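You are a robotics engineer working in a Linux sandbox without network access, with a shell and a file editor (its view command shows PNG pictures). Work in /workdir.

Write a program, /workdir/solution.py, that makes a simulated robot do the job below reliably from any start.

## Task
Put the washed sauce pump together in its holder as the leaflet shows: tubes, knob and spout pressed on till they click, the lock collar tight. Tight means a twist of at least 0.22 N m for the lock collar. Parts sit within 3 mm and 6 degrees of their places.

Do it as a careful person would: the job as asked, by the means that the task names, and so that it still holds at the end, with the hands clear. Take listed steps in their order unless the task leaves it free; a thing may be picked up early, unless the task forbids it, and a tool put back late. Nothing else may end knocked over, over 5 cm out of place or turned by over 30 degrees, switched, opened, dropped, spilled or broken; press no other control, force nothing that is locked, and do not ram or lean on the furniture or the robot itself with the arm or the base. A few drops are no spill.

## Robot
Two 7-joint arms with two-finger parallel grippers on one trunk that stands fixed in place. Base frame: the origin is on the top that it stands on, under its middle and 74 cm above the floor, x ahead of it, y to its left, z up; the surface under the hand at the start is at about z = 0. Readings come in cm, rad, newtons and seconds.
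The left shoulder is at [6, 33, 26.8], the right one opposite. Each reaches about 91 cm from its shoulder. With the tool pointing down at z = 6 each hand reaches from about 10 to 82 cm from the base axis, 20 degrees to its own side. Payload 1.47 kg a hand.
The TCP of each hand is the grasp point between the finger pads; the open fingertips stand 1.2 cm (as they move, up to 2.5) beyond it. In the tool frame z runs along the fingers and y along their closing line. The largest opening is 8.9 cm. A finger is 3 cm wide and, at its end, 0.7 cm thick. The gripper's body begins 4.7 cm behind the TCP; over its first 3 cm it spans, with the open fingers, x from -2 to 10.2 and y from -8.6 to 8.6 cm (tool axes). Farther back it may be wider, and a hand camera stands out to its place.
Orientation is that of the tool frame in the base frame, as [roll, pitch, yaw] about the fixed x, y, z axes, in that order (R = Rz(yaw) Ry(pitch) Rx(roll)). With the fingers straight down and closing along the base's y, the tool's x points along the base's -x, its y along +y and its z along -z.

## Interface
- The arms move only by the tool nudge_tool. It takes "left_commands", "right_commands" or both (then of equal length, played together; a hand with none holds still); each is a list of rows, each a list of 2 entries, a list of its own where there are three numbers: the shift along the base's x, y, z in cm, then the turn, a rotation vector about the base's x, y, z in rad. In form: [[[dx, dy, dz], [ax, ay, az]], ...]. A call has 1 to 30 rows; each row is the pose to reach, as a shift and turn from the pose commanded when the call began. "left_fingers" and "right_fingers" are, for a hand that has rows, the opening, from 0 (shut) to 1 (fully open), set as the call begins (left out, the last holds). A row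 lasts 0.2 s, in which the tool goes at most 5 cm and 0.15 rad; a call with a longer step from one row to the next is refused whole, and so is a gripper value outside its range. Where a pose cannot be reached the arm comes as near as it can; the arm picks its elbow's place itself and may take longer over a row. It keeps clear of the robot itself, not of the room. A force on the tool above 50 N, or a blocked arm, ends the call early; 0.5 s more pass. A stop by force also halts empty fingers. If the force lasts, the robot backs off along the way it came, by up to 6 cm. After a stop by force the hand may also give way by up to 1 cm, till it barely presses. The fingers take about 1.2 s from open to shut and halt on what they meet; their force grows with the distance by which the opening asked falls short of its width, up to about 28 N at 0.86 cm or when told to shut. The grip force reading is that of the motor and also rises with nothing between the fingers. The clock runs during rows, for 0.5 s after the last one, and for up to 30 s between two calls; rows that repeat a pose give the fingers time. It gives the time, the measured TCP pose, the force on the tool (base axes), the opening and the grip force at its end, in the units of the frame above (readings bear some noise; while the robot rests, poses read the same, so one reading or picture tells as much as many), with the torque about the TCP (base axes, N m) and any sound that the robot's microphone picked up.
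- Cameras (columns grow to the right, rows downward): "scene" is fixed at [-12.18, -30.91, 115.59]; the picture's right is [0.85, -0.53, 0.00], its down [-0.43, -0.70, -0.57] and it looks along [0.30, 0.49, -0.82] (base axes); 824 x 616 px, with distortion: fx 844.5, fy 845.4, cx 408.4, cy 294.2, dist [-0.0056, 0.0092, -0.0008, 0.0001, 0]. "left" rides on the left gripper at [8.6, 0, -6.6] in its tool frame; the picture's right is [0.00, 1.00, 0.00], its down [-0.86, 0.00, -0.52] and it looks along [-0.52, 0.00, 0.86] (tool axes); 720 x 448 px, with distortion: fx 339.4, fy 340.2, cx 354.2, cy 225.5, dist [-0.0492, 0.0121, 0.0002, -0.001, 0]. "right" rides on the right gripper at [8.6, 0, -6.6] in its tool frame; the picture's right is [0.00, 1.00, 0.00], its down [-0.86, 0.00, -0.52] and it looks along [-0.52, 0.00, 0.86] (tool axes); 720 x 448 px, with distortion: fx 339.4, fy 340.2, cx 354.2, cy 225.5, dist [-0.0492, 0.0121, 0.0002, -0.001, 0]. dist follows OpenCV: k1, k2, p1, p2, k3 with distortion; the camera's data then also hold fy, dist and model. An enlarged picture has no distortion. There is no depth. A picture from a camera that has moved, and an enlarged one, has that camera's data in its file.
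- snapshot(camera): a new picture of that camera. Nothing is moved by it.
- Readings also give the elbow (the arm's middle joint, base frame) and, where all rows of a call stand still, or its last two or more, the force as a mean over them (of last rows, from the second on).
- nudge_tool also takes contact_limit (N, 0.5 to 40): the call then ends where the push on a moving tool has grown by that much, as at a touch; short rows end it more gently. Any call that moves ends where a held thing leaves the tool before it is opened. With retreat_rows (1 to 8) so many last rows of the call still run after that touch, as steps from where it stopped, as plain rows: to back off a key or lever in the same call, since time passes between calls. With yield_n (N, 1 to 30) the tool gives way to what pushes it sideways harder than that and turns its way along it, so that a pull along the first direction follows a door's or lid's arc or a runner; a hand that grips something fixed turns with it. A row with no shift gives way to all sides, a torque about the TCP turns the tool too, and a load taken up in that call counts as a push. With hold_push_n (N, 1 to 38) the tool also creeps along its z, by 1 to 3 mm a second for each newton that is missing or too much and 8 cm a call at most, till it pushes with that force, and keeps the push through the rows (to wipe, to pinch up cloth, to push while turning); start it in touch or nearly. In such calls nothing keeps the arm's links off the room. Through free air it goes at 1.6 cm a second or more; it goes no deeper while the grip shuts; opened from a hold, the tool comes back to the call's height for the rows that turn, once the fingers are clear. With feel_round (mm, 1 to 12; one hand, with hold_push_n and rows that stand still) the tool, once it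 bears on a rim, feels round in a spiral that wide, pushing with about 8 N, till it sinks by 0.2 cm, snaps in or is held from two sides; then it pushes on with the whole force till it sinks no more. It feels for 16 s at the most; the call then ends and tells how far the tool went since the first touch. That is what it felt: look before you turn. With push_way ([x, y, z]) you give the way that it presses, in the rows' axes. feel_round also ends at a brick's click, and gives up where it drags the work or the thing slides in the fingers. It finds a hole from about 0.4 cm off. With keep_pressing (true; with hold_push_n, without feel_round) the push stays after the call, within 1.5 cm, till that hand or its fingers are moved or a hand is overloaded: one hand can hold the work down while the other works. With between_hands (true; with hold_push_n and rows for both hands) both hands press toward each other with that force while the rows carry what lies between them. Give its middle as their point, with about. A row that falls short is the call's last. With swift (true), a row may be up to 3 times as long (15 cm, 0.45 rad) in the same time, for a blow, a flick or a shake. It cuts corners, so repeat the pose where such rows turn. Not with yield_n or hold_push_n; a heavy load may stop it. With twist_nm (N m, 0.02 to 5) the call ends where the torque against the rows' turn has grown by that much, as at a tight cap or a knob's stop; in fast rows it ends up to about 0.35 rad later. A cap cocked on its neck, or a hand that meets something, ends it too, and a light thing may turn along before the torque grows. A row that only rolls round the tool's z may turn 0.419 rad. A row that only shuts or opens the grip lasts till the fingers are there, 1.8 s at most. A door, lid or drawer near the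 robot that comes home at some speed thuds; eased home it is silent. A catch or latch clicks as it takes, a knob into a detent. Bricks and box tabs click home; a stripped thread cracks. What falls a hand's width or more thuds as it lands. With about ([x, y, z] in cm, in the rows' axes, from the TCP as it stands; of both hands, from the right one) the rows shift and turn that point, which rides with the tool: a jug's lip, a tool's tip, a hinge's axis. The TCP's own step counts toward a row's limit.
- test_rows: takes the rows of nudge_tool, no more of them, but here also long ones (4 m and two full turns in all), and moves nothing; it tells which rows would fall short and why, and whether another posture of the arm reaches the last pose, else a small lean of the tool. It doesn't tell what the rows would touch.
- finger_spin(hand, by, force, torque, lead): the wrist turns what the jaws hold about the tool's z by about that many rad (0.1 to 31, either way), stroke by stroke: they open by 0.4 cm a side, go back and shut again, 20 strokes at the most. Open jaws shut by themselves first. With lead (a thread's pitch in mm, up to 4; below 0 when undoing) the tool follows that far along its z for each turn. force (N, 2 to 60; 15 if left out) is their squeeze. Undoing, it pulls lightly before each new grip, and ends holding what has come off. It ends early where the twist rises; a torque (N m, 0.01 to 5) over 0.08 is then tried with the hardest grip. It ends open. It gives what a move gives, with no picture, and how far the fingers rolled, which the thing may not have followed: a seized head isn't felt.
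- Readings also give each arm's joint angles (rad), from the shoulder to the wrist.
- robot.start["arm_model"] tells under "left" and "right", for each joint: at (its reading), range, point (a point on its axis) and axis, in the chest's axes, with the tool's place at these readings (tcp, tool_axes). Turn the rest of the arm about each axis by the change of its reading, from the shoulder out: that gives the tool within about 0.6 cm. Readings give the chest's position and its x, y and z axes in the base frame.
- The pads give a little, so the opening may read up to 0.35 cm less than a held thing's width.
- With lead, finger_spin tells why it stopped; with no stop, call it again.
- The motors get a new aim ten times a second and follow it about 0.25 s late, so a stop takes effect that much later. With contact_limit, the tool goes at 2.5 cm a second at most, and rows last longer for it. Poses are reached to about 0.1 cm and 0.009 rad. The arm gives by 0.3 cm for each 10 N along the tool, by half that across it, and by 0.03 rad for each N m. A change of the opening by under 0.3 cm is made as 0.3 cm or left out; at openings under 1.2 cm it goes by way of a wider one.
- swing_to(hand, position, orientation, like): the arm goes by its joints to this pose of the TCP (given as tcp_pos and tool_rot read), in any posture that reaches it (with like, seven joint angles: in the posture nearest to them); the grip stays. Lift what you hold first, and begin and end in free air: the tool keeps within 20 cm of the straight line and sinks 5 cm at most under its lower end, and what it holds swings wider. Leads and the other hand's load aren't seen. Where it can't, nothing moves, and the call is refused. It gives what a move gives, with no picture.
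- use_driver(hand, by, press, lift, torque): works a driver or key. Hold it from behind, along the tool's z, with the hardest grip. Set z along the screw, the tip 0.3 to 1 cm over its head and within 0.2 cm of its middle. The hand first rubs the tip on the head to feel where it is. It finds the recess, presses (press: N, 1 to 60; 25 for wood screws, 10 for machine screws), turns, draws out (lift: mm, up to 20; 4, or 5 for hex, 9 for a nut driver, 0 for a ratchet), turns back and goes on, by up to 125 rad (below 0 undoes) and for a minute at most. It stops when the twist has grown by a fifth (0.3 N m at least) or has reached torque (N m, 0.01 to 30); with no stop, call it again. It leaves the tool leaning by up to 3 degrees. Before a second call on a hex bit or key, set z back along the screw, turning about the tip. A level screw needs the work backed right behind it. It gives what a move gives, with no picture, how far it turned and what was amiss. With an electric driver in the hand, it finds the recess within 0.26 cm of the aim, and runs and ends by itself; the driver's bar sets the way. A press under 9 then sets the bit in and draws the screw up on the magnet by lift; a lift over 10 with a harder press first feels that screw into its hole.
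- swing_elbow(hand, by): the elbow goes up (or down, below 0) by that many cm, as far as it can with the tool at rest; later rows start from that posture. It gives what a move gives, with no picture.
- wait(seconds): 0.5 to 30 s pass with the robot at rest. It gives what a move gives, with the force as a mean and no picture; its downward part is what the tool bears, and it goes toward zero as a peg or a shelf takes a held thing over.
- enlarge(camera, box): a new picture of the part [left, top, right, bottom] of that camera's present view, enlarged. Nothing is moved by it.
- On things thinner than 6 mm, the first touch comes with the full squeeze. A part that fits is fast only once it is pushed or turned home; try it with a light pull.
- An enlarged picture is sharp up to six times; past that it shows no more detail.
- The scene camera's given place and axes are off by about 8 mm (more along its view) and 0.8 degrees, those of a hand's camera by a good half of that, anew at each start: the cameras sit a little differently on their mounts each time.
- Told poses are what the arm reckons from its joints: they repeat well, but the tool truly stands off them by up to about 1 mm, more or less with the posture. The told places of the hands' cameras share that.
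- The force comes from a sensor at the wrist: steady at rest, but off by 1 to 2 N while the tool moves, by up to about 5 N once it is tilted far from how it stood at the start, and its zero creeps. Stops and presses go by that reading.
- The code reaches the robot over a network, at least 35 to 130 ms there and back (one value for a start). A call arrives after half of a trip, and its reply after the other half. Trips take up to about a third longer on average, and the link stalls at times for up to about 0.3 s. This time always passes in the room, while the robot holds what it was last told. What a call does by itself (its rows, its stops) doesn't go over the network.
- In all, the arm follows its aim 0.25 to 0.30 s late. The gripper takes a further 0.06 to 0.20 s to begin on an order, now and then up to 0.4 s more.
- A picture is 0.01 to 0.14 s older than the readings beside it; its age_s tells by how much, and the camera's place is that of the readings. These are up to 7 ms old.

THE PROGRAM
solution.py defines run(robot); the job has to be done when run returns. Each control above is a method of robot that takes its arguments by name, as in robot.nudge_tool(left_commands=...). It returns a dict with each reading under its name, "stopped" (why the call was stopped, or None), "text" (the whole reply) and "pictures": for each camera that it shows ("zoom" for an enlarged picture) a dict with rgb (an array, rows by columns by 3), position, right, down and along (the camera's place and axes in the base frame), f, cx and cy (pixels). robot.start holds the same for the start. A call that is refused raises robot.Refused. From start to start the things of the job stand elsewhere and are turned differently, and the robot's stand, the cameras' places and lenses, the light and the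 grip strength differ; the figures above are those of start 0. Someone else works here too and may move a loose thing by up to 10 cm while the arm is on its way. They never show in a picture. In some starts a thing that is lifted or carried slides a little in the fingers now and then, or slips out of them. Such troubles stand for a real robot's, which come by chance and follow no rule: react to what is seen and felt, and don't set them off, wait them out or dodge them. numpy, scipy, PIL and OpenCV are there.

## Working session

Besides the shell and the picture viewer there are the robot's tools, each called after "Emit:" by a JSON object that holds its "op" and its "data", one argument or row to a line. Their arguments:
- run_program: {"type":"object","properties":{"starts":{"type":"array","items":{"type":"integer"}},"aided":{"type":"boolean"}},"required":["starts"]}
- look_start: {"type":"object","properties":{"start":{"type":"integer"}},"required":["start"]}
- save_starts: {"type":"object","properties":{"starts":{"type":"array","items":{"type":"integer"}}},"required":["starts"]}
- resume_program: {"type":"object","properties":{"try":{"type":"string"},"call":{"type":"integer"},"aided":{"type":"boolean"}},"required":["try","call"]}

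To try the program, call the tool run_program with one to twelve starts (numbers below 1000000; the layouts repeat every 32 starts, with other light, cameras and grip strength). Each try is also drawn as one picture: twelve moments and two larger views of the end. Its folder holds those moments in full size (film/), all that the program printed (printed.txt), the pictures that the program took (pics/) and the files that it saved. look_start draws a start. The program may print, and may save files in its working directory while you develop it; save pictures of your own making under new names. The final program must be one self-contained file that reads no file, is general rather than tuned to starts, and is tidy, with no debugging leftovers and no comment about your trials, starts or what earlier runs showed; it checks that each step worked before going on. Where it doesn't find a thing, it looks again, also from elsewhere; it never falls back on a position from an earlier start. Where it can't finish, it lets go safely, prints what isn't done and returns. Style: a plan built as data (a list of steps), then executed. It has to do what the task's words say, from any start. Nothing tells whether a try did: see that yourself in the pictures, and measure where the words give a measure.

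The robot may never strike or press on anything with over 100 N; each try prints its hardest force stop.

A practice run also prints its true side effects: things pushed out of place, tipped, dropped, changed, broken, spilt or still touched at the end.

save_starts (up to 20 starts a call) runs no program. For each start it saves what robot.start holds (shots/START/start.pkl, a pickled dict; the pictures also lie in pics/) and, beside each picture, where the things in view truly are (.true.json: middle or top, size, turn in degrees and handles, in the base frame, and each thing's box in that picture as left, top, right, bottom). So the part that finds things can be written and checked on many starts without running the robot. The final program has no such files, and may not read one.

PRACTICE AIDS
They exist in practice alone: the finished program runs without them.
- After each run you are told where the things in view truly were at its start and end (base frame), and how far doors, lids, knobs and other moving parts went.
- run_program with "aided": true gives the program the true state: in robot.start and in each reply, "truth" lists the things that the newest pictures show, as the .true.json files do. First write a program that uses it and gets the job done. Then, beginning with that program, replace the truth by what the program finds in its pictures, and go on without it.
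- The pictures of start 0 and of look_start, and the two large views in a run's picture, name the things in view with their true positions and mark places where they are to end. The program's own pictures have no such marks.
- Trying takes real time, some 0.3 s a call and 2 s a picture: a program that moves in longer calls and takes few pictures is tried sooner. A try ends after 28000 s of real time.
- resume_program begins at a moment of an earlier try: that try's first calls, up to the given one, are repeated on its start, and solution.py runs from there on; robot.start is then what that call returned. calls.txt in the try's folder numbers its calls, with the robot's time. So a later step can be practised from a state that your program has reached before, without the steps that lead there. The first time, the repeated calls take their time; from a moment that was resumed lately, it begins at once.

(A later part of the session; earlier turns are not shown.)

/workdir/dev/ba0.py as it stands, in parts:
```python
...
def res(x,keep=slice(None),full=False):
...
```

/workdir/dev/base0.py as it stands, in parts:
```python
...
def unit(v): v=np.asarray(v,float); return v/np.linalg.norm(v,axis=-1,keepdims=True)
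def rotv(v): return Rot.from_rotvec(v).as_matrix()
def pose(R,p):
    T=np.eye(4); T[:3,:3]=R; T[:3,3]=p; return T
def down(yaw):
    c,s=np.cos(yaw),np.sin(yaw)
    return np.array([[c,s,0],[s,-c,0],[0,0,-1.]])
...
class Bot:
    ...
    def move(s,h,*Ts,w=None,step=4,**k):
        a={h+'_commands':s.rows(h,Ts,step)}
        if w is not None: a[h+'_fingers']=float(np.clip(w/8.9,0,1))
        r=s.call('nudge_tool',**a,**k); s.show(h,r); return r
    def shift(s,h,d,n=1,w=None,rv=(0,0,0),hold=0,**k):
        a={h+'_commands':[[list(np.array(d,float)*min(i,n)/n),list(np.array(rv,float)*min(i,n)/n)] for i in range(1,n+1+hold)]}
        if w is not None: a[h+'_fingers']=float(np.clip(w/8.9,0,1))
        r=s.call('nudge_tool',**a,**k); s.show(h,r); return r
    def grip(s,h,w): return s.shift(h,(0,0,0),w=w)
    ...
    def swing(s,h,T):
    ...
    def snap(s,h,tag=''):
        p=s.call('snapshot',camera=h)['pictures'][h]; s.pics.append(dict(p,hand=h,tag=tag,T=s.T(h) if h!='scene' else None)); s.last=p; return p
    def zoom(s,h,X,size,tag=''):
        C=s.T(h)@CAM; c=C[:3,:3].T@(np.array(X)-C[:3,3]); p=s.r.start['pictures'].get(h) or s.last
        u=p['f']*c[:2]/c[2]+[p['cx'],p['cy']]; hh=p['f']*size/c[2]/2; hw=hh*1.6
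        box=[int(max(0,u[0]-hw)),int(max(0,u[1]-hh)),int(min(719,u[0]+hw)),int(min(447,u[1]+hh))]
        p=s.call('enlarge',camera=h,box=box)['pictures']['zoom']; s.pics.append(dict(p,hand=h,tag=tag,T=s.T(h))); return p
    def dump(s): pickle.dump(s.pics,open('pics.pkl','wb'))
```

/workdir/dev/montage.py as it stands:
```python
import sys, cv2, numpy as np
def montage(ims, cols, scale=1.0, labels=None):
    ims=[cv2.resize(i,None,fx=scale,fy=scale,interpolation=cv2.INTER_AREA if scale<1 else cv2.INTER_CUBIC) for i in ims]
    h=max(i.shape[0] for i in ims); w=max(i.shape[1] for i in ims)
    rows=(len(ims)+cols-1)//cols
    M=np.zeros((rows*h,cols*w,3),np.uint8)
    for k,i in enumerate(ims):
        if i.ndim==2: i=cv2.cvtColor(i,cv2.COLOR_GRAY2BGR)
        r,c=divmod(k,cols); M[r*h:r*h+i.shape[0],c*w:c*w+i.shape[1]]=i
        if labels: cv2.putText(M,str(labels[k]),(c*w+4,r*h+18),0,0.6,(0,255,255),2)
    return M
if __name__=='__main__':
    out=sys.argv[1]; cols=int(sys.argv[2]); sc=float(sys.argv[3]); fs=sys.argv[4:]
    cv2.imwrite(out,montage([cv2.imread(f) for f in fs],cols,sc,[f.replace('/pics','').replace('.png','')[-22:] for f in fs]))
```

```bash
cd /workdir; python3 - <<'EOF'
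import pickle,numpy as np
from scipy.spatial.transform import Rotation as Rot
np.set_printoptions(precision=3,suppress=True,linewidth=160)
P=pickle.load(open('runs/006_start0/pics.pkl','rb'))
def camT(p):
    T=np.eye(4); T[:3,:3]=Rot.from_matrix(np.array([p['right'],p['down'],p['along']]).T).as_matrix(); T[:3,3]=p['position']; return T
for p in P[:30]:
    M=np.linalg.inv(p['T'])@camT(p); print(p['tag'],M[:3,3],Rot.from_matrix(M[:3,:3]).as_euler('xyz',degrees=True),p['age_s'],p['T'][:3,3],p['f'])
for s in range(0,32,3):
    d=pickle.load(open(f'shots/{s}/start.pkl','rb'))
    for h in ('left','right'):
        T=np.eye(4);T[:3,:3]=Rot.from_euler('xyz',d[h+'_tool_rot']).as_matrix();T[:3,3]=d[h+'_tcp_pos']; p=d['pictures'][h]
        M=np.linalg.inv(T)@camT(p); print(s,h,M[:3,3],Rot.from_matrix(M[:3,:3]).as_euler('xyz',degrees=True),p['f'],p['cx'],p['cy'],p['rgb'].shape,p['dist'][:2])
EOF
```

```text
spin [ 8.763 -0.01  -6.572] [-31.083  -0.012  89.835] 0.032 [36.   38.03 24.08] 339.4
spin [ 8.737  0.103 -6.585] [-31.032   0.016  89.802] 0.02 [35.95 38.   23.91] 339.4
spin [ 8.671  0.152 -6.59 ] [-31.141   0.085  89.892] 0.041 [35.98 38.   24.03] 339.4
spin [ 8.649  0.157 -6.57 ] [-31.11    0.118  89.886] 0.025 [35.99 37.97 24.12] 339.4
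spin [ 8.64   0.139 -6.586] [-31.142   0.155  89.849] 0.032 [35.93 38.1  24.26] 339.4
spin [ 8.632  0.147 -6.596] [-31.139   0.154  89.87 ] 0.025 [35.9  38.12 24.26] 339.4
spin [ 8.641  0.136 -6.586] [-31.133   0.169  89.853] 0.042 [35.8  38.17 24.35] 339.4
cal [ 8.773  0.006 -6.552] [-31.099   0.012  89.865] 0.015 [41.97 30.04 32.07] 339.4
cal [ 8.771 -0.003 -6.619] [-31.024   0.084  89.902] 0.04 [42.04 44.95 32.02] 339.4
cal [ 8.762 -0.015 -6.54 ] [-31.066   0.012  89.932] 0.041 [43.95 20.05 31.99] 339.4
cal [ 8.704  0.114 -6.601] [-31.088   0.132  89.859] 0.018 [35.93 49.98 20.03] 339.4
foot [ 8.648 -0.112 -6.616] [-31.103  -0.031  89.827] 0.028 [30.   37.38 16.22] 339.4
footz [ 8.648 -0.112 -6.616] [-31.103  -0.031  89.827] 0.031 [30.   37.38 16.22] 1187.9
foot [ 8.624  0.133 -6.571] [-31.134   0.113  89.903] 0.027 [29.92 25.64 16.29] 339.4
footz [ 8.625  0.133 -6.561] [-31.134   0.115  89.906] 0.03 [29.92 25.64 16.29] 1196.5
foot [ 8.61   0.111 -6.604] [-31.163  -0.017  89.781] 0.019 [29.99 34.96 17.06] 339.4
footz [ 8.61   0.111 -6.604] [-31.163  -0.017  89.781] 0.023 [29.99 34.96 17.06] 972.4
foot [ 8.624  0.122 -6.569] [-31.221   0.142  89.971] 0.034 [33.26 22.47 16.31] 339.4
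footz [ 8.616  0.119 -6.566] [-31.221   0.141  89.973] 0.038 [33.26 22.47 16.31] 1293.1
tube [ 8.76  -0.108 -6.659] [-31.037  -0.064  89.87 ] 0.035 [35.31 58.34 23.96] 339.4
tubez [ 8.753 -0.115 -6.657] [-31.037  -0.064  89.87 ] 0.038 [35.31 58.34 23.96] 1018.1
plunger [ 8.764 -0.065 -6.629] [-31.015  -0.008  89.876] 0.019 [22.74 64.51 21.65] 339.4
plungerz [ 8.764 -0.065 -6.629] [-31.011  -0.007  89.879] 0.023 [22.74 64.51 21.65] 1118.2
barrel [ 8.475 -0.001 -6.669] [-31.276  -0.082  89.826] 0.027 [14.66 58.78 16.16] 339.4
barrelz [ 8.475 -0.001 -6.669] [-31.279  -0.084  89.823] 0.021 [14.66 58.78 16.16] 972.4
barrel [ 8.498  0.055 -6.591] [-31.181   0.048  89.85 ] 0.023 [22.54 57.18 15.77] 339.4
barrelz [ 8.498  0.055 -6.591] [-31.183   0.048  89.85 ] 0.027 [22.54 57.18 15.77] 971.8
spring [ 8.714  0.12  -6.598] [-31.153   0.116  89.92 ] 0.018 [42.94 26.93 14.55] 339.4
springz [ 8.714  0.12  -6.598] [-31.153   0.117  89.922] 0.045 [42.94 26.93 14.55] 1531.1
collar [ 8.702  0.124 -6.606] [-31.073   0.101  89.892] 0.032 [40.11 13.49 11.76] 339.4
0 left [ 8.82   0.039 -6.6  ] [-31.043  -0.043  89.922] 339.4 354.2 225.5 (448, 720, 3) [-0.049  0.012]
0 right [ 8.57  -0.126 -6.72 ] [-31.023  -0.022  89.838] 339.4 354.2 225.5 (448, 720, 3) [-0.049  0.012]
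3 left [ 8.49   0.029 -6.62 ] [-31.071  -0.009  90.147] 339.4 354.2 225.5 (448, 720, 3) [-0.049  0.012]
3 right [ 8.75   0.061 -6.73 ] [-31.085   0.133  90.046] 339.4 354.2 225.5 (448, 720, 3) [-0.049  0.012]
6 left [ 8.74  -0.091 -6.59 ] [-31.172   0.039  89.947] 339.4 354.2 225.5 (448, 720, 3) [-0.049  0.012]
6 right [ 8.53  -0.023 -6.72 ] [-31.18    0.016  89.938] 339.4 354.2 225.5 (448, 720, 3) [-0.049  0.012]
9 left [ 8.717 -0.043 -6.578] [-31.049   0.059  89.923] 339.4 354.2 225.5 (448, 720, 3) [-0.049  0.012]
9 right [ 8.54  -0.046 -6.7  ] [-31.036   0.067  89.926] 339.4 354.2 225.5 (448, 720, 3) [-0.049  0.012]
12 left [ 8.71  -0.106 -6.59 ] [-31.252  -0.014  90.014] 339.4 354.2 225.5 (448, 720, 3) [-0.049  0.012]
12 right [ 8.53  0.04 -6.73] [-31.226  -0.053  90.097] 339.4 354.2 225.5 (448, 720, 3) [-0.049  0.012]
15 left [ 8.76 -0.   -6.58] [-31.031   0.072  89.949] 339.4 354.2 225.5 (448, 720, 3) [-0.049  0.012]
15 right [ 8.54  -0.081 -6.71 ] [-31.038  -0.002  89.946] 339.4 354.2 225.5 (448, 720, 3) [-0.049  0.012]
18 left [ 8.55   0.033 -6.59 ] [-31.144   0.086  89.999] 339.4 354.2 225.5 (448, 720, 3) [-0.049  0.012]
18 right [ 8.73  0.05 -6.69] [-31.139   0.103  90.05 ] 339.4 354.2 225.5 (448, 720, 3) [-0.049  0.012]
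21 left [ 8.68  -0.092 -6.6  ] [-31.026  -0.027  90.061] 339.4 354.2 225.5 (448, 720, 3) [-0.049  0.012]
21 right [ 8.56   0.027 -6.7  ] [-31.051   0.007  90.16 ] 339.4 354.2 225.5 (448, 720, 3) [-0.049  0.012]
24 left [ 8.593 -0.121 -6.583] [-31.14    0.029  90.004] 339.4 354.2 225.5 (448, 720, 3) [-0.049  0.012]
24 right [ 8.62   0.139 -6.73 ] [-31.118   0.022  89.983] 339.4 354.2 225.5 (448, 720, 3) [-0.049  0.012]
27 left [ 8.74   0.001 -6.58 ] [-31.123   0.083  90.094] 339.4 354.2 225.5 (448, 720, 3) [-0.049  0.012]
27 right [ 8.61 -0.08 -6.71] [-31.11   -0.024  90.09 ] 339.4 354.2 225.5 (448, 720, 3) [-0.049  0.012]
30 left [ 8.75  -0.008 -6.6  ] [-31.144   0.139  89.976] 339.4 354.2 225.5 (448, 720, 3) [-0.049  0.012]
30 right [ 8.57  -0.063 -6.68 ] [-31.169   0.033  89.924] 339.4 354.2 225.5 (448, 720, 3) [-0.049  0.012]
```

```bash
cd /workdir; python3 - <<'EOF'
src=open('dev/ba0.py').read().split("x=np.zeros(8)")[0]
exec(src)
x=np.zeros(8); r,la,lb,X=res(x,full=True)
keep=(abs(r)<8)&(la>15)&(lb>15)&(la<70)&(lb<70)
NOM=np.eye(4); NOM[:3,:3]=Rot.from_euler('xyz',[-31.1,0,90],degrees=True).as_matrix(); NOM[:3,3]=[8.6,0,-6.6]
T1=Ts.copy(); T2=np.array([p['T']@NOM for p in V])
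for al in (-1,-0.5,0,0.5,1,1.5):
  for be in (0,al):
    Ts=T1.copy(); Ts[:,:3,3]+=al*(T2-T1)[:,:3,3]
    Ts[:,:3,:3]=Rot.from_rotvec(be*Rot.from_matrix(T2[:,:3,:3]@T1[:,:3,:3].transpose(0,2,1)).as_rotvec()).as_matrix()@T1[:,:3,:3]
    o=least_squares(lambda x:np.r_[res(x,keep),x[6:8]*1e5],x,loss='cauchy',f_scale=0.4); print(al,be,o.x[3:6],np.degrees(o.x[:3]),np.median(abs(o.fun)),o.cost)
EOF
```

```text
[ 8.7632 -0.01   -6.5725] [-31.0832  -0.0115  89.8346]
[ 8.6486  0.1565 -6.5703] [-31.1104   0.1183  89.8857]
[ 8.6414  0.1363 -6.5856] [-31.1332   0.1692  89.8531]
[ 8.7618 -0.0145 -6.5399] [-31.0657   0.0119  89.9318]
-1 0 [-0.6523 -0.3278  0.3214] [0.7245 0.0108 0.0399] 0.24850382463226423 578.1625137367541
-1 -1 [-0.6435 -0.3883  0.3549] [ 0.7309 -0.0554  0.0358] 0.31151594037907804 667.2355818292305
-0.5 0 [-0.6522 -0.3239  0.2999] [0.7396 0.0192 0.0251] 0.233006532678398 556.8665625723183
-0.5 -0.5 [-0.6462 -0.3508  0.3153] [ 0.7465 -0.0152  0.0246] 0.263310022165179 594.5356850265856
0 0 [-0.6487 -0.3214  0.2613] [0.7369 0.0268 0.0097] 0.22127640654657965 541.3794691822095
0 0 [-0.6487 -0.3214  0.2613] [0.7369 0.0268 0.0097] 0.22127640654657965 541.3794691822095
0.5 0 [-0.6481 -0.3195  0.2399] [ 0.75    0.0333 -0.0015] 0.2146516418488465 534.6491018741726
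0.5 0.5 [-0.6587 -0.2949  0.24  ] [ 0.756   0.0708 -0.002 ] 0.20371695251487765 524.3404998638613
1 0 [-0.651  -0.3176  0.2331] [ 0.7772  0.0413 -0.009 ] 0.21810962430989622 537.8354658793983
1 1 [-0.6664 -0.268   0.2029] [ 0.7612  0.1182 -0.0158] 0.21772083204879383 548.0151924981897
1.5 0 [-0.6524 -0.3173  0.2109] [ 0.7873  0.0512 -0.0189] 0.2253688552686241 549.8321912649438
1.5 1.5 [-0.6712 -0.2326  0.1645] [ 0.7767  0.1667 -0.031 ] 0.25412476357871805 603.0122563899133
```

```bash
cd /workdir; cat > dev/meas.py <<'EOF'
import pickle,cv2,sys,numpy as np
sys.path.insert(0,'dev')
from montage import montage
from scipy.spatial.transform import Rotation as Rot
P=pickle.load(open('runs/006_start0/pics.pkl','rb'))
x=np.array([np.radians(.756),np.radians(.07),0,-.659,-.295,.24])
D=np.eye(4); D[:3,:3]=Rot.from_rotvec(x[:3]).as_matrix(); D[:3,3]=x[3:6]
NOM=np.eye(4); NOM[:3,:3]=Rot.from_euler('xyz',[-31.1,0,90],degrees=True).as_matrix(); NOM[:3,3]=[8.6,0,-6.6]
def camT(p):
    T=np.eye(4); T[:3,:3]=Rot.from_matrix(np.array([p['right'],p['down'],p['along']]).T).as_matrix(); T[:3,3]=p['position']
    T[:3,3]=(T[:3,3]+(p['T']@NOM)[:3,3])/2
    return T@D
def proj(p,X):
    T=camT(p); c=(X-T[:3,3])@T[:3,:3]; return c[...,:2]/c[...,2:]*p['f']+[p['cx'],p['cy']]
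def plane(i,o,u,v,ur,vr,s):
    p=P[i]; a=np.arange(ur[0],ur[1],1/s); b=np.arange(vr[1],vr[0],-1/s)
    X=np.array(o)+a[None,:,None]*np.array(u)+b[:,None,None]*np.array(v)
    m=proj(p,X).astype(np.float32); im=cv2.remap(p['rgb'][...,::-1].copy(),m[...,0],m[...,1],cv2.INTER_CUBIC)
    g=im.copy()
    for k in np.arange(np.ceil(ur[0]*2),ur[1]*2):
        c=int(round((k/2-ur[0])*s)); cv2.line(g,(c,0),(c,9999),(255,255,0) if k%2==0 else (0,200,200),1)
        if k%2==0: cv2.putText(im,str(int(k/2)),(c+2,im.shape[0]-4),0,.45,(0,0,255),1); cv2.putText(g,str(int(k/2)),(c+2,im.shape[0]-4),0,.45,(0,0,255),1)
    for k in np.arange(np.ceil(vr[0]*2),vr[1]*2):
        c=int(round((vr[1]-k/2)*s)); cv2.line(g,(0,c),(9999,c),(255,255,0) if k%2==0 else (0,200,200),1)
        if k%2==0: cv2.putText(im,str(int(k/2)),(2,c-2),0,.45,(0,0,255),1); cv2.putText(g,str(int(k/2)),(2,c-2),0,.45,(0,0,255),1)
    return cv2.addWeighted(im,.7,g,.3,0)
def side(i,xy,ur,vr,s):
    d=np.r_[xy,0]-camT(P[i])[:3,3]; u=np.array([d[1],-d[0],0]); u/=np.linalg.norm(u)
    return plane(i,np.r_[xy,0],u,[0,0,1],ur,vr,s)
if __name__=='__main__':
    A=[side(12,(30,33.8),(-3,3),(1,6.5),100),side(14,(30,28.8),(-3,3),(1,6.5),100),plane(16,(30,31.5,4.1),[1,0,0],[0,1,0],(-3,3),(-5.5,5.5),50),
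       side(30,(43.2,18.9),(-3,3),(-1.8,3.7),100),side(32,(28.8,15.5),(-3,3),(-1,4.5),100),side(40,(22.5,17.2),(-3,3),(-1.5,4),100)]
    cv2.imwrite('dev/m0.png',montage(A,3))
    a=np.radians(8)
    B=[side(20,(44.5,47.5),(-2.5,2.5),(-1,14),60),side(22,(33.8,58.1),(-2.5,2.5),(-1,14),60)]
    C=[plane(24,(18.1,58.8,2.1),[0,1,0],[-1,0,0],(-6,6),(-3.7,3.8),60),plane(34,(45.6,3.6,0),[-np.cos(a),-np.sin(a),0],[0,0,1],(-8,2),(-1.5,5),60),plane(38,(28.1,3.6,0.8),[0,1,0],[-1,0,0],(-6.5,6.5),(-3.7,3.8),55),side(28,(45.6,34.1),(-3,3),(-1.5,6),60)]
    L=montage(B,2); R=montage(C,2); R=cv2.resize(R,(R.shape[1],L.shape[0])) if abs(R.shape[0]-L.shape[0])<5 else R
    cv2.imwrite('dev/m1.png',np.hstack([L,R[:L.shape[0]]]))
EOF
python3 dev/meas.py
```

```text
(no output)
```

View /workdir/dev/m0.png

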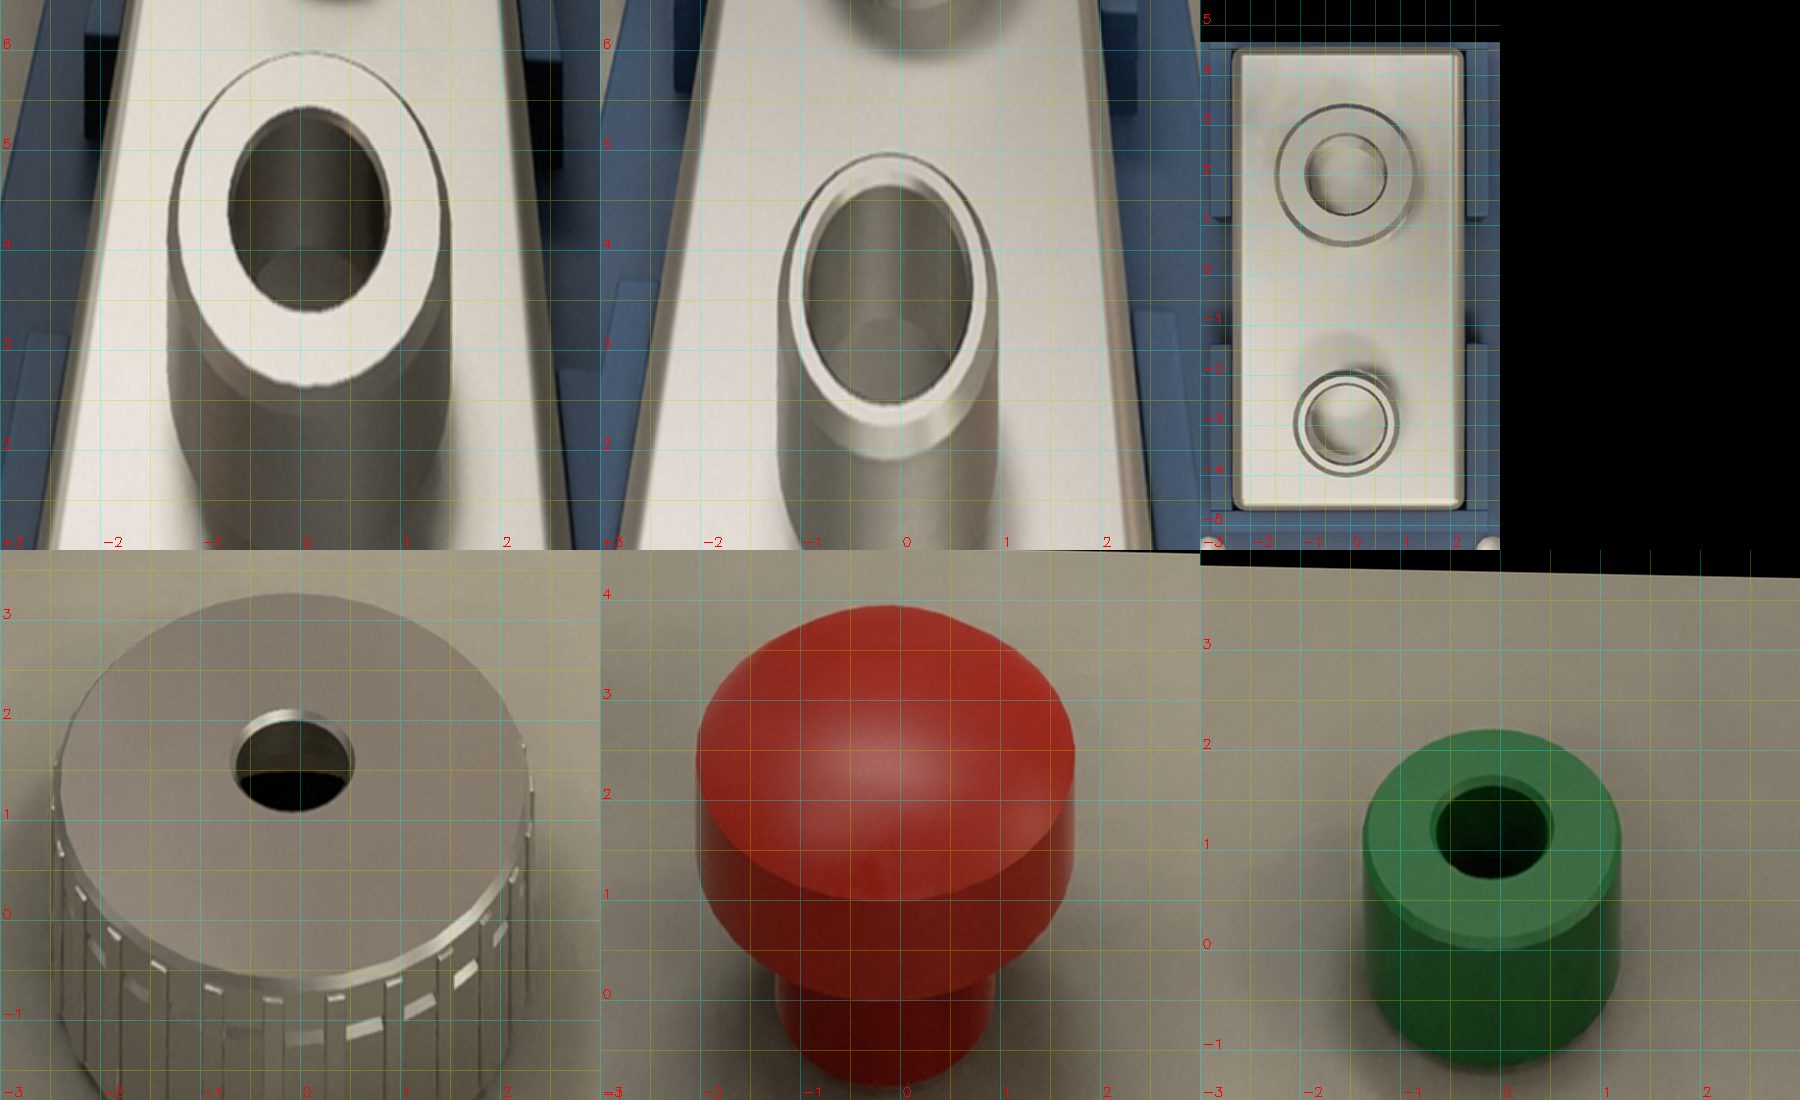

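View /workdir/dev/m1.png

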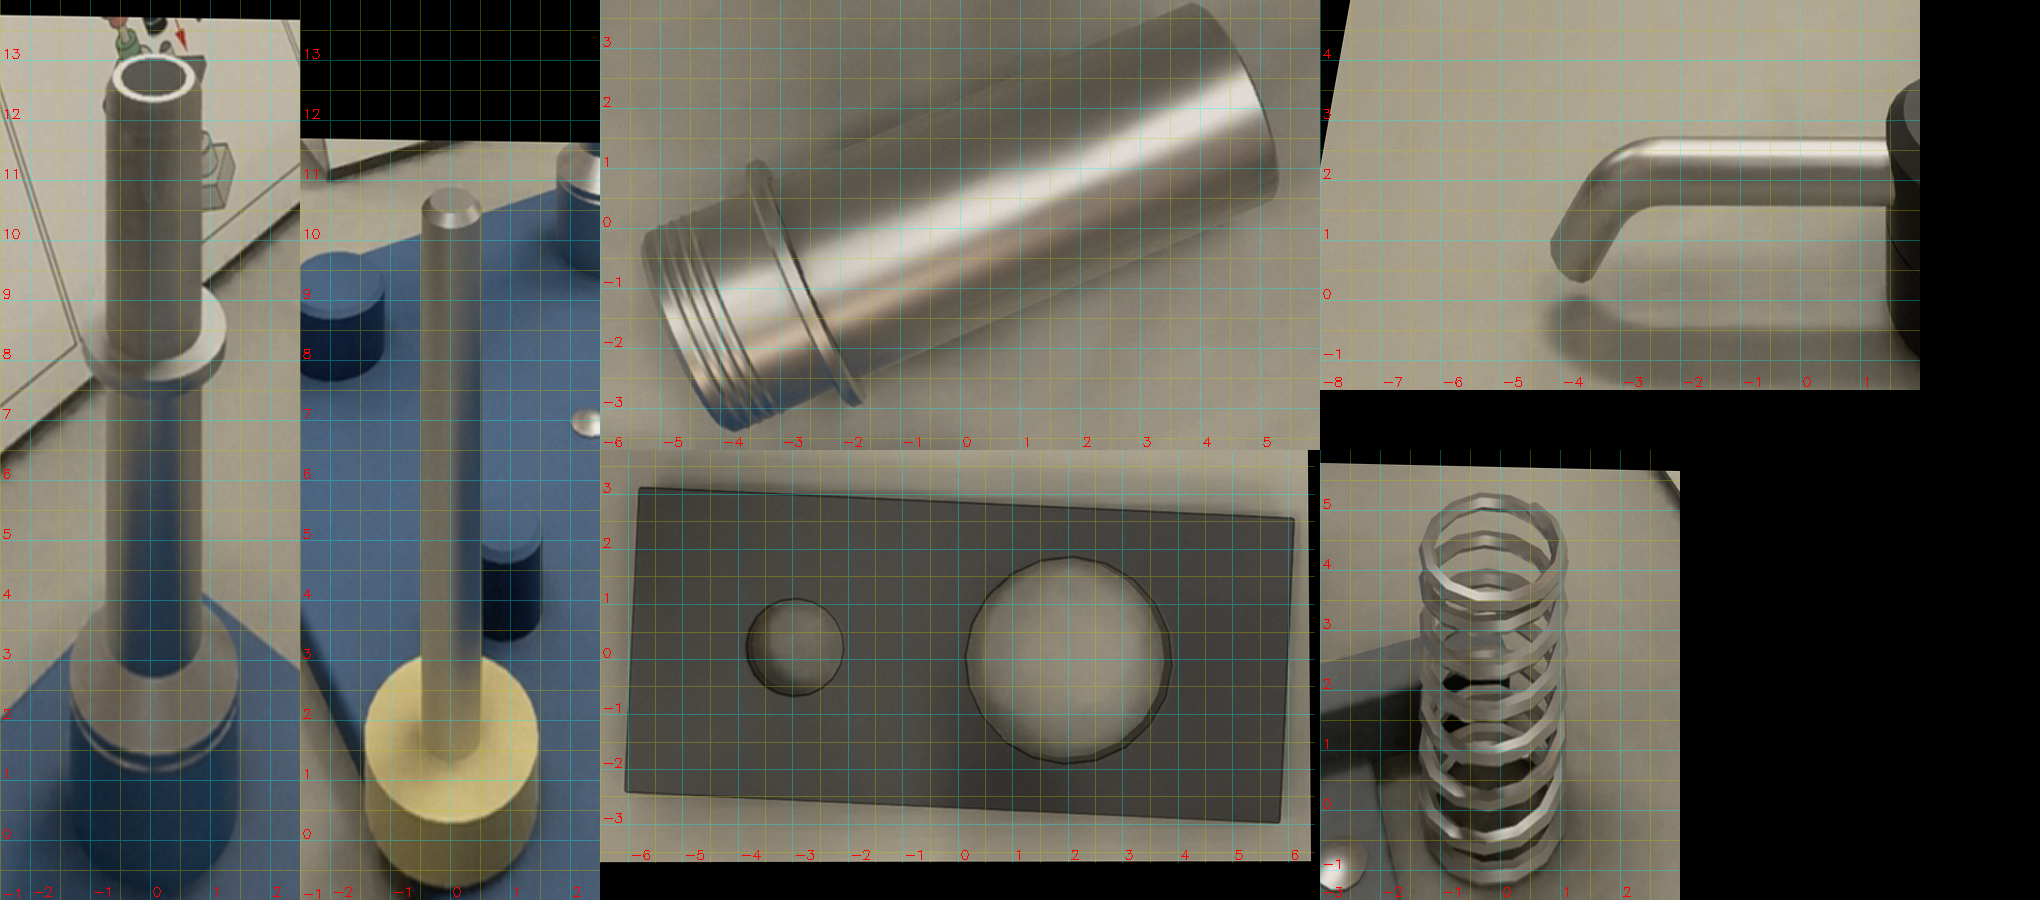

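```bash
cd /workdir; cat > dev/proto.py <<'EOF'
def tip(w): return 1.2+np.sqrt(5.5**2-(w/2-0.9)**2)-4.204
class P(Bot):
    h='left'
    def truth(s,name=None,tag=''):
        s.snap(s.h,tag); t=[(x['name'],x['centre'],x['yaw'],x['tilt']) for x in s.s['truth'] if name is None or name in x['name']]
        print('   TRUTH',t); return t
    def goto(s,T,z=26):
        U=s.T(s.h); U[2,3]=max(z,U[2,3]); V=T.copy(); V[2,3]=max(z,T[2,3])
        rows=s.rows(s.h,[U,V,T])
        t=s.r.test_rows(**{s.h+'_commands':rows[-30:]})['text'] if len(rows)<=30 else 'long'
        if 'every row' in t: s.move(s.h,U,V)
        else:
            print('   ',t); s.move(s.h,U); s.swing(s.h,V)
    def fine(s,T):
        s.move(s.h,T); 
        if np.linalg.norm(s.T(s.h)[:3,3]-T[:3,3])>0.04: s.move(s.h,T)
    def pick(s,name,xy,ztip,w,yaw,top=0):
        print('== pick',name)
        G=pose(down(yaw),[*xy,ztip+tip(w)]); H=G.copy(); H[2,3]=max(G[2,3]+5,top+5)
        s.goto(H); s.move(s.h,H,w=w+2); s.truth(name,'hover '+name); s.fine(H)
        s.move(s.h,G,contact_limit=6); s.grip(s.h,0); s.shift(s.h,(0,0,5),n=3); s.truth(name,'held '+name)
    def over(s,xy,ztip,w,yaw,name):
        T=pose(down(yaw),[*xy,ztip+tip(w)]); H=T.copy(); H[2,3]+=3
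        s.goto(H); s.move(s.h,H); s.truth(None,'over '+name); s.zoom(s.h,H[:3,3]-[0,0,5],12,'over '+name); s.fine(T)
    def push(s,steps,d=0.2):
        for k in range(steps):
            r=s.shift(s.h,(0,0,-d),hold=2)
            if r['stopped'] or 'click' in r['text'] or abs(r['left_force'][2])>42: print(r['text']); break
A=(30,33.5); B=(30,28.5); Y=-np.pi/2
EOF
cat > dev/e2.py <<'EOF'
def run(robot):
    b=P(robot); h='left'
    b.move('right',pose(down(np.pi),(35,-25,32)))
    for xy,seat,yaw in [((42.6,39.8),A,np.pi),((22.4,33.7),B,0)]:
        b.pick('ball',xy,0.25,1.3,yaw)
        b.over(seat,4.3,1.3,Y,'ball'); b.grip(h,2.4); b.shift(h,(0,0,5),n=2); b.truth('ball','seated')
    b.pick('tube',(44.5,47.5),9.0,1.6,np.pi,12.8)
    b.over(B,4.1+0.3+8.2,1.6,Y,'tube')
    b.shift(h,(0,0,-2.5),n=10,contact_limit=5); b.truth('tube'); b.push(12); b.truth('tube')
    b.shift(h,(0,0,0.5),hold=2); b.shift(h,(0,0,0.5),hold=2);b.grip(h,4); b.shift(h,(0,0,7),n=2); b.truth('tube')
    # barrel
    a=unit([0.41,-0.91,0]); up=np.array([0,0,1.]); th=np.radians(55)
    z=-up*np.cos(th)-a*np.sin(th); x=up*np.sin(th)-a*np.cos(th)
    for cand in (np.radians(55),np.radians(0)):
        pass
    th=np.radians(10); z=-up*np.cos(th)-a*np.sin(th); x=-(up*np.sin(th)-a*np.cos(th))
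    R=np.array([x,np.cross(z,x),z]).T; c=np.array([18.1,58.8,2.1]); g=c+0.8*a
    G=pose(R,g-z*(tip(3.6)-1.2)); H=G.copy(); H[2,3]+=6
    b.goto(H); b.move(h,H,w=6); b.truth('barrel'); b.move(h,G,contact_limit=6); b.grip(h,0); b.shift(h,(0,0,6),n=3); b.truth('barrel','held barrel')
    a3=unit(a+[0,0,0.05]); Rs=rotv(unit(np.cross(a3,up))*np.arccos(a3[2]))
    z2=Rs@z; turn=np.radians(-60)-np.arctan2(z2[1],z2[0]); Rs=rotv([0,0,turn])@Rs
    Pp=pose(Rs@R,np.array([27,14+10,4.95+0.3])+[13,-12,0]+Rs@(G[:3,3]-c)); print(Pp)
    b.dump()
EOF
cat dev/base0.py dev/proto.py dev/e2.py > solution.py
```

```text
(no output)
```

Emit:
{"op": "run_program", "data": {
  "starts": [0],
  "aided": true
}}

```text
start 0: the program ran to its end; ended at 100 s after 86 calls; force stops 0; side effects: sp barrel is still touched; picture: runs/007_start0/film.png
truly, at the start (base frame, cm): valve ball middle [22.4, 33.7, 0.7], turned 94.0 degrees; valve ball middle [42.6, 39.8, 0.7], turned 24.0 degrees; return spring middle [45.6, 34.1, 2.3], turned 35.0 degrees; plunger middle [33.8, 58.1, 5.8], turned 161.0 degrees; pump cover middle [28.1, 3.6, 0.4], turned -93.0 degrees; portion ring middle [9.1, 11.2, 0.6], turned 72.0 degrees; portion ring middle [22.5, 17.2, 0.6], turned -104.0 degrees; outlet tube middle [44.5, 47.5, 6.8], turned -90.0 degrees; lock collar middle [43.2, 18.9, 0.9], turned -96.0 degrees; red knob middle [28.8, 15.5, 1.5], turned -171.0 degrees; swivel spout middle [45.6, 3.6, 1.6], turned 8.0 degrees; brass rinse nozzle middle [40.0, -11.5, 1.8], turned -90.0 degrees; grey wash jet middle [35.0, -11.5, 1.8], turned -90.0 degrees; grey wash jet middle [45.0, -11.5, 1.8], turned -90.0 degrees; brass rinse nozzle middle [30.0, -11.5, 1.8], turned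 -90.0 degrees; valve foot middle [30.0, 31.5, 2.3], turned -90.0 degrees
truly, at the end (base frame, cm): valve ball middle [22.4, 33.7, 0.7], turned 94.0 degrees; valve ball middle [30.0, 33.5, 3.3], turned 114.0 degrees; return spring middle [45.6, 34.1, 2.3], turned 35.0 degrees; plunger middle [33.8, 58.1, 5.8], turned 161.0 degrees; pump cover middle [28.1, 3.6, 0.4], turned -93.0 degrees; portion ring middle [9.1, 11.2, 0.6], turned 72.0 degrees; portion ring middle [22.5, 17.2, 0.6], turned -104.0 degrees; pump barrel middle [18.1, 58.8, 8.2], turned 113.0 degrees; outlet tube middle [30.1, 28.5, 8.6], turned 0.0 degrees; lock collar middle [43.2, 18.9, 0.9], turned -96.0 degrees; red knob middle [28.8, 15.5, 1.5], turned -171.0 degrees; swivel spout middle [45.6, 3.6, 1.6], turned 8.0 degrees; valve foot middle [30.1, 31.5, 2.3], turned -90.0 degrees; blue drive jet middle [35.0, -16.5, 1.8], turned -90.0 degrees; grey wash jet middle [40.0, -16.5, 1.8], turned -90.0 degrees; grey wash jet middle [30.0, -16.5, 1.8], turned -90.0 degrees
[30.1, 28.46, 13.0] r[3.14, 0.0, -1.567] F[-9.6, 2.8, 33.1] M[0.02, 0.34, 0.05] w1.6 g28.1  {'heard': 'snap'}
t81.4 left p[30.13, 28.45, 13.0] r[3.14, 0.0, -1.567] F[-12.1, 3.1, 40.0] M[0.05, 0.39, 0.05] w1.6 g27.7  
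t82.5 left p[30.14, 28.44, 12.99] r[3.14, 0.0, -1.567] F[-12.9, 3.8, 43.0] M[0.07, 0.43, 0.03] w1.6 g27.5  
t: 82.5
left_tcp_pos: [30.14, 28.44, 12.99]
left_tool_rot: [3.14, 0.0, -1.567]
left_force: [-12.9, 3.8, 43.0]
left_mean force: [-13.45, 4.47, 43.19]
left_wrist_torque: [0.07, 0.43, 0.03]
left_grip_width: 1.6
left_grip_force: 27.5
left_joint angles: [1.215, -1.211, -1.009, 2.847, -0.937, 1.379, -0.607]
left_elbow: [0.91, 59.3, 39.71]
right_tcp_pos: [35.01, -24.96, 32.02]
right_tool_rot: [3.142, 0.0, 3.14]
right_force: [-0.2, 0.0, 0.0]
right_mean force: [0.01, 0.02, 0.13]
right_wrist_torque: [0.0, -0.02, 0.0]
right_grip_width: 8.88
right_grip_force: 0.1
right_joint angles: [0.565, -0.627, -0.213, 2.318, -0.126, 1.44, -2.733]
right_elbow: [-4.41, -40.89, 53.49]
left joints allow a turn about the tool's z of: [2.618, -5.236]
chest position: [-0.02, -0.0, 26.79]
chest axes: [[1.0, 0.0, 0.0005], [0.0, 1.0, 0.0004], [-0.0005, -0.0004, 1.0]]
   TRUTH [('outlet tube', [30.1, 28.5, 8.6], 0.0, 0)]
t83.8 left p[30.13, 28.45, 12.99] r[3.14, 0.0, -1.567] F[-8.4, 2.7, 32.5] M[0.01, 0.33, 0.03] w1.6 g27.6  
t85.0 left p[30.12, 28.44, 12.99] r[3.142, 0.002, -1.569] F[-5.6, 3.3, 20.2] M[-0.04, 0.17, 0.03] w1.6 g27.2  
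t87.0 left p[30.07, 28.45, 12.99] r[3.142, 0.002, -1.569] F[0.0, 0.1, 0.0] M[-0.02, -0.01, 0.0] w3.99 g0.0  
t88.0 left p[29.9, 28.49, 19.25] r[-3.14, 0.0, -1.569] F[-0.2, 0.2, -0.1] M[-0.04, -0.05, 0.0] w3.99 g0.1  
   TRUTH [('outlet tube', [30.1, 28.5, 8.6], 0.0, 0)]
t91.5 left p[18.61, 57.79, 25.94] r[3.138, 0.178, -1.148] F[0.2, 0.1, -0.2] M[-0.01, 0.02, 0.0] w3.99 g0.0  
t93.8 left p[18.54, 58.01, 9.33] r[-3.14, 0.174, -1.147] F[0.3, 0.0, 0.2] M[-0.01, 0.03, 0.01] w6.01 g0.0  
   TRUTH [('pump barrel', [18.1, 58.8, 2.1], 114.0, 87)]
t96.9 left p[18.47, 57.84, 3.26] r[-3.14, 0.174, -1.147] F[0.0, 0.0, 0.3] M[-0.01, -0.02, 0.0] w6.01 g0.1  
t98.5 left p[18.45, 57.84, 3.27] r[-3.14, 0.174, -1.147] F[-0.4, -0.2, 0.8] M[-0.05, -0.02, -0.01] w3.57 g27.6  
t99.6 left p[18.48, 57.83, 9.34] r[-3.14, 0.174, -1.147] F[0.3, 0.1, -1.6] M[-0.04, 0.02, 0.0] w3.57 g27.4  
   TRUTH [('pump barrel', [18.1, 58.8, 8.2], 113.0, 87)]
[[ 0.111 -0.866  0.487 39.424]
 [-0.193 -0.5   -0.844 12.997]
 [ 0.975  0.    -0.223  6.321]
 [ 0.     0.     0.     1.   ]]
```

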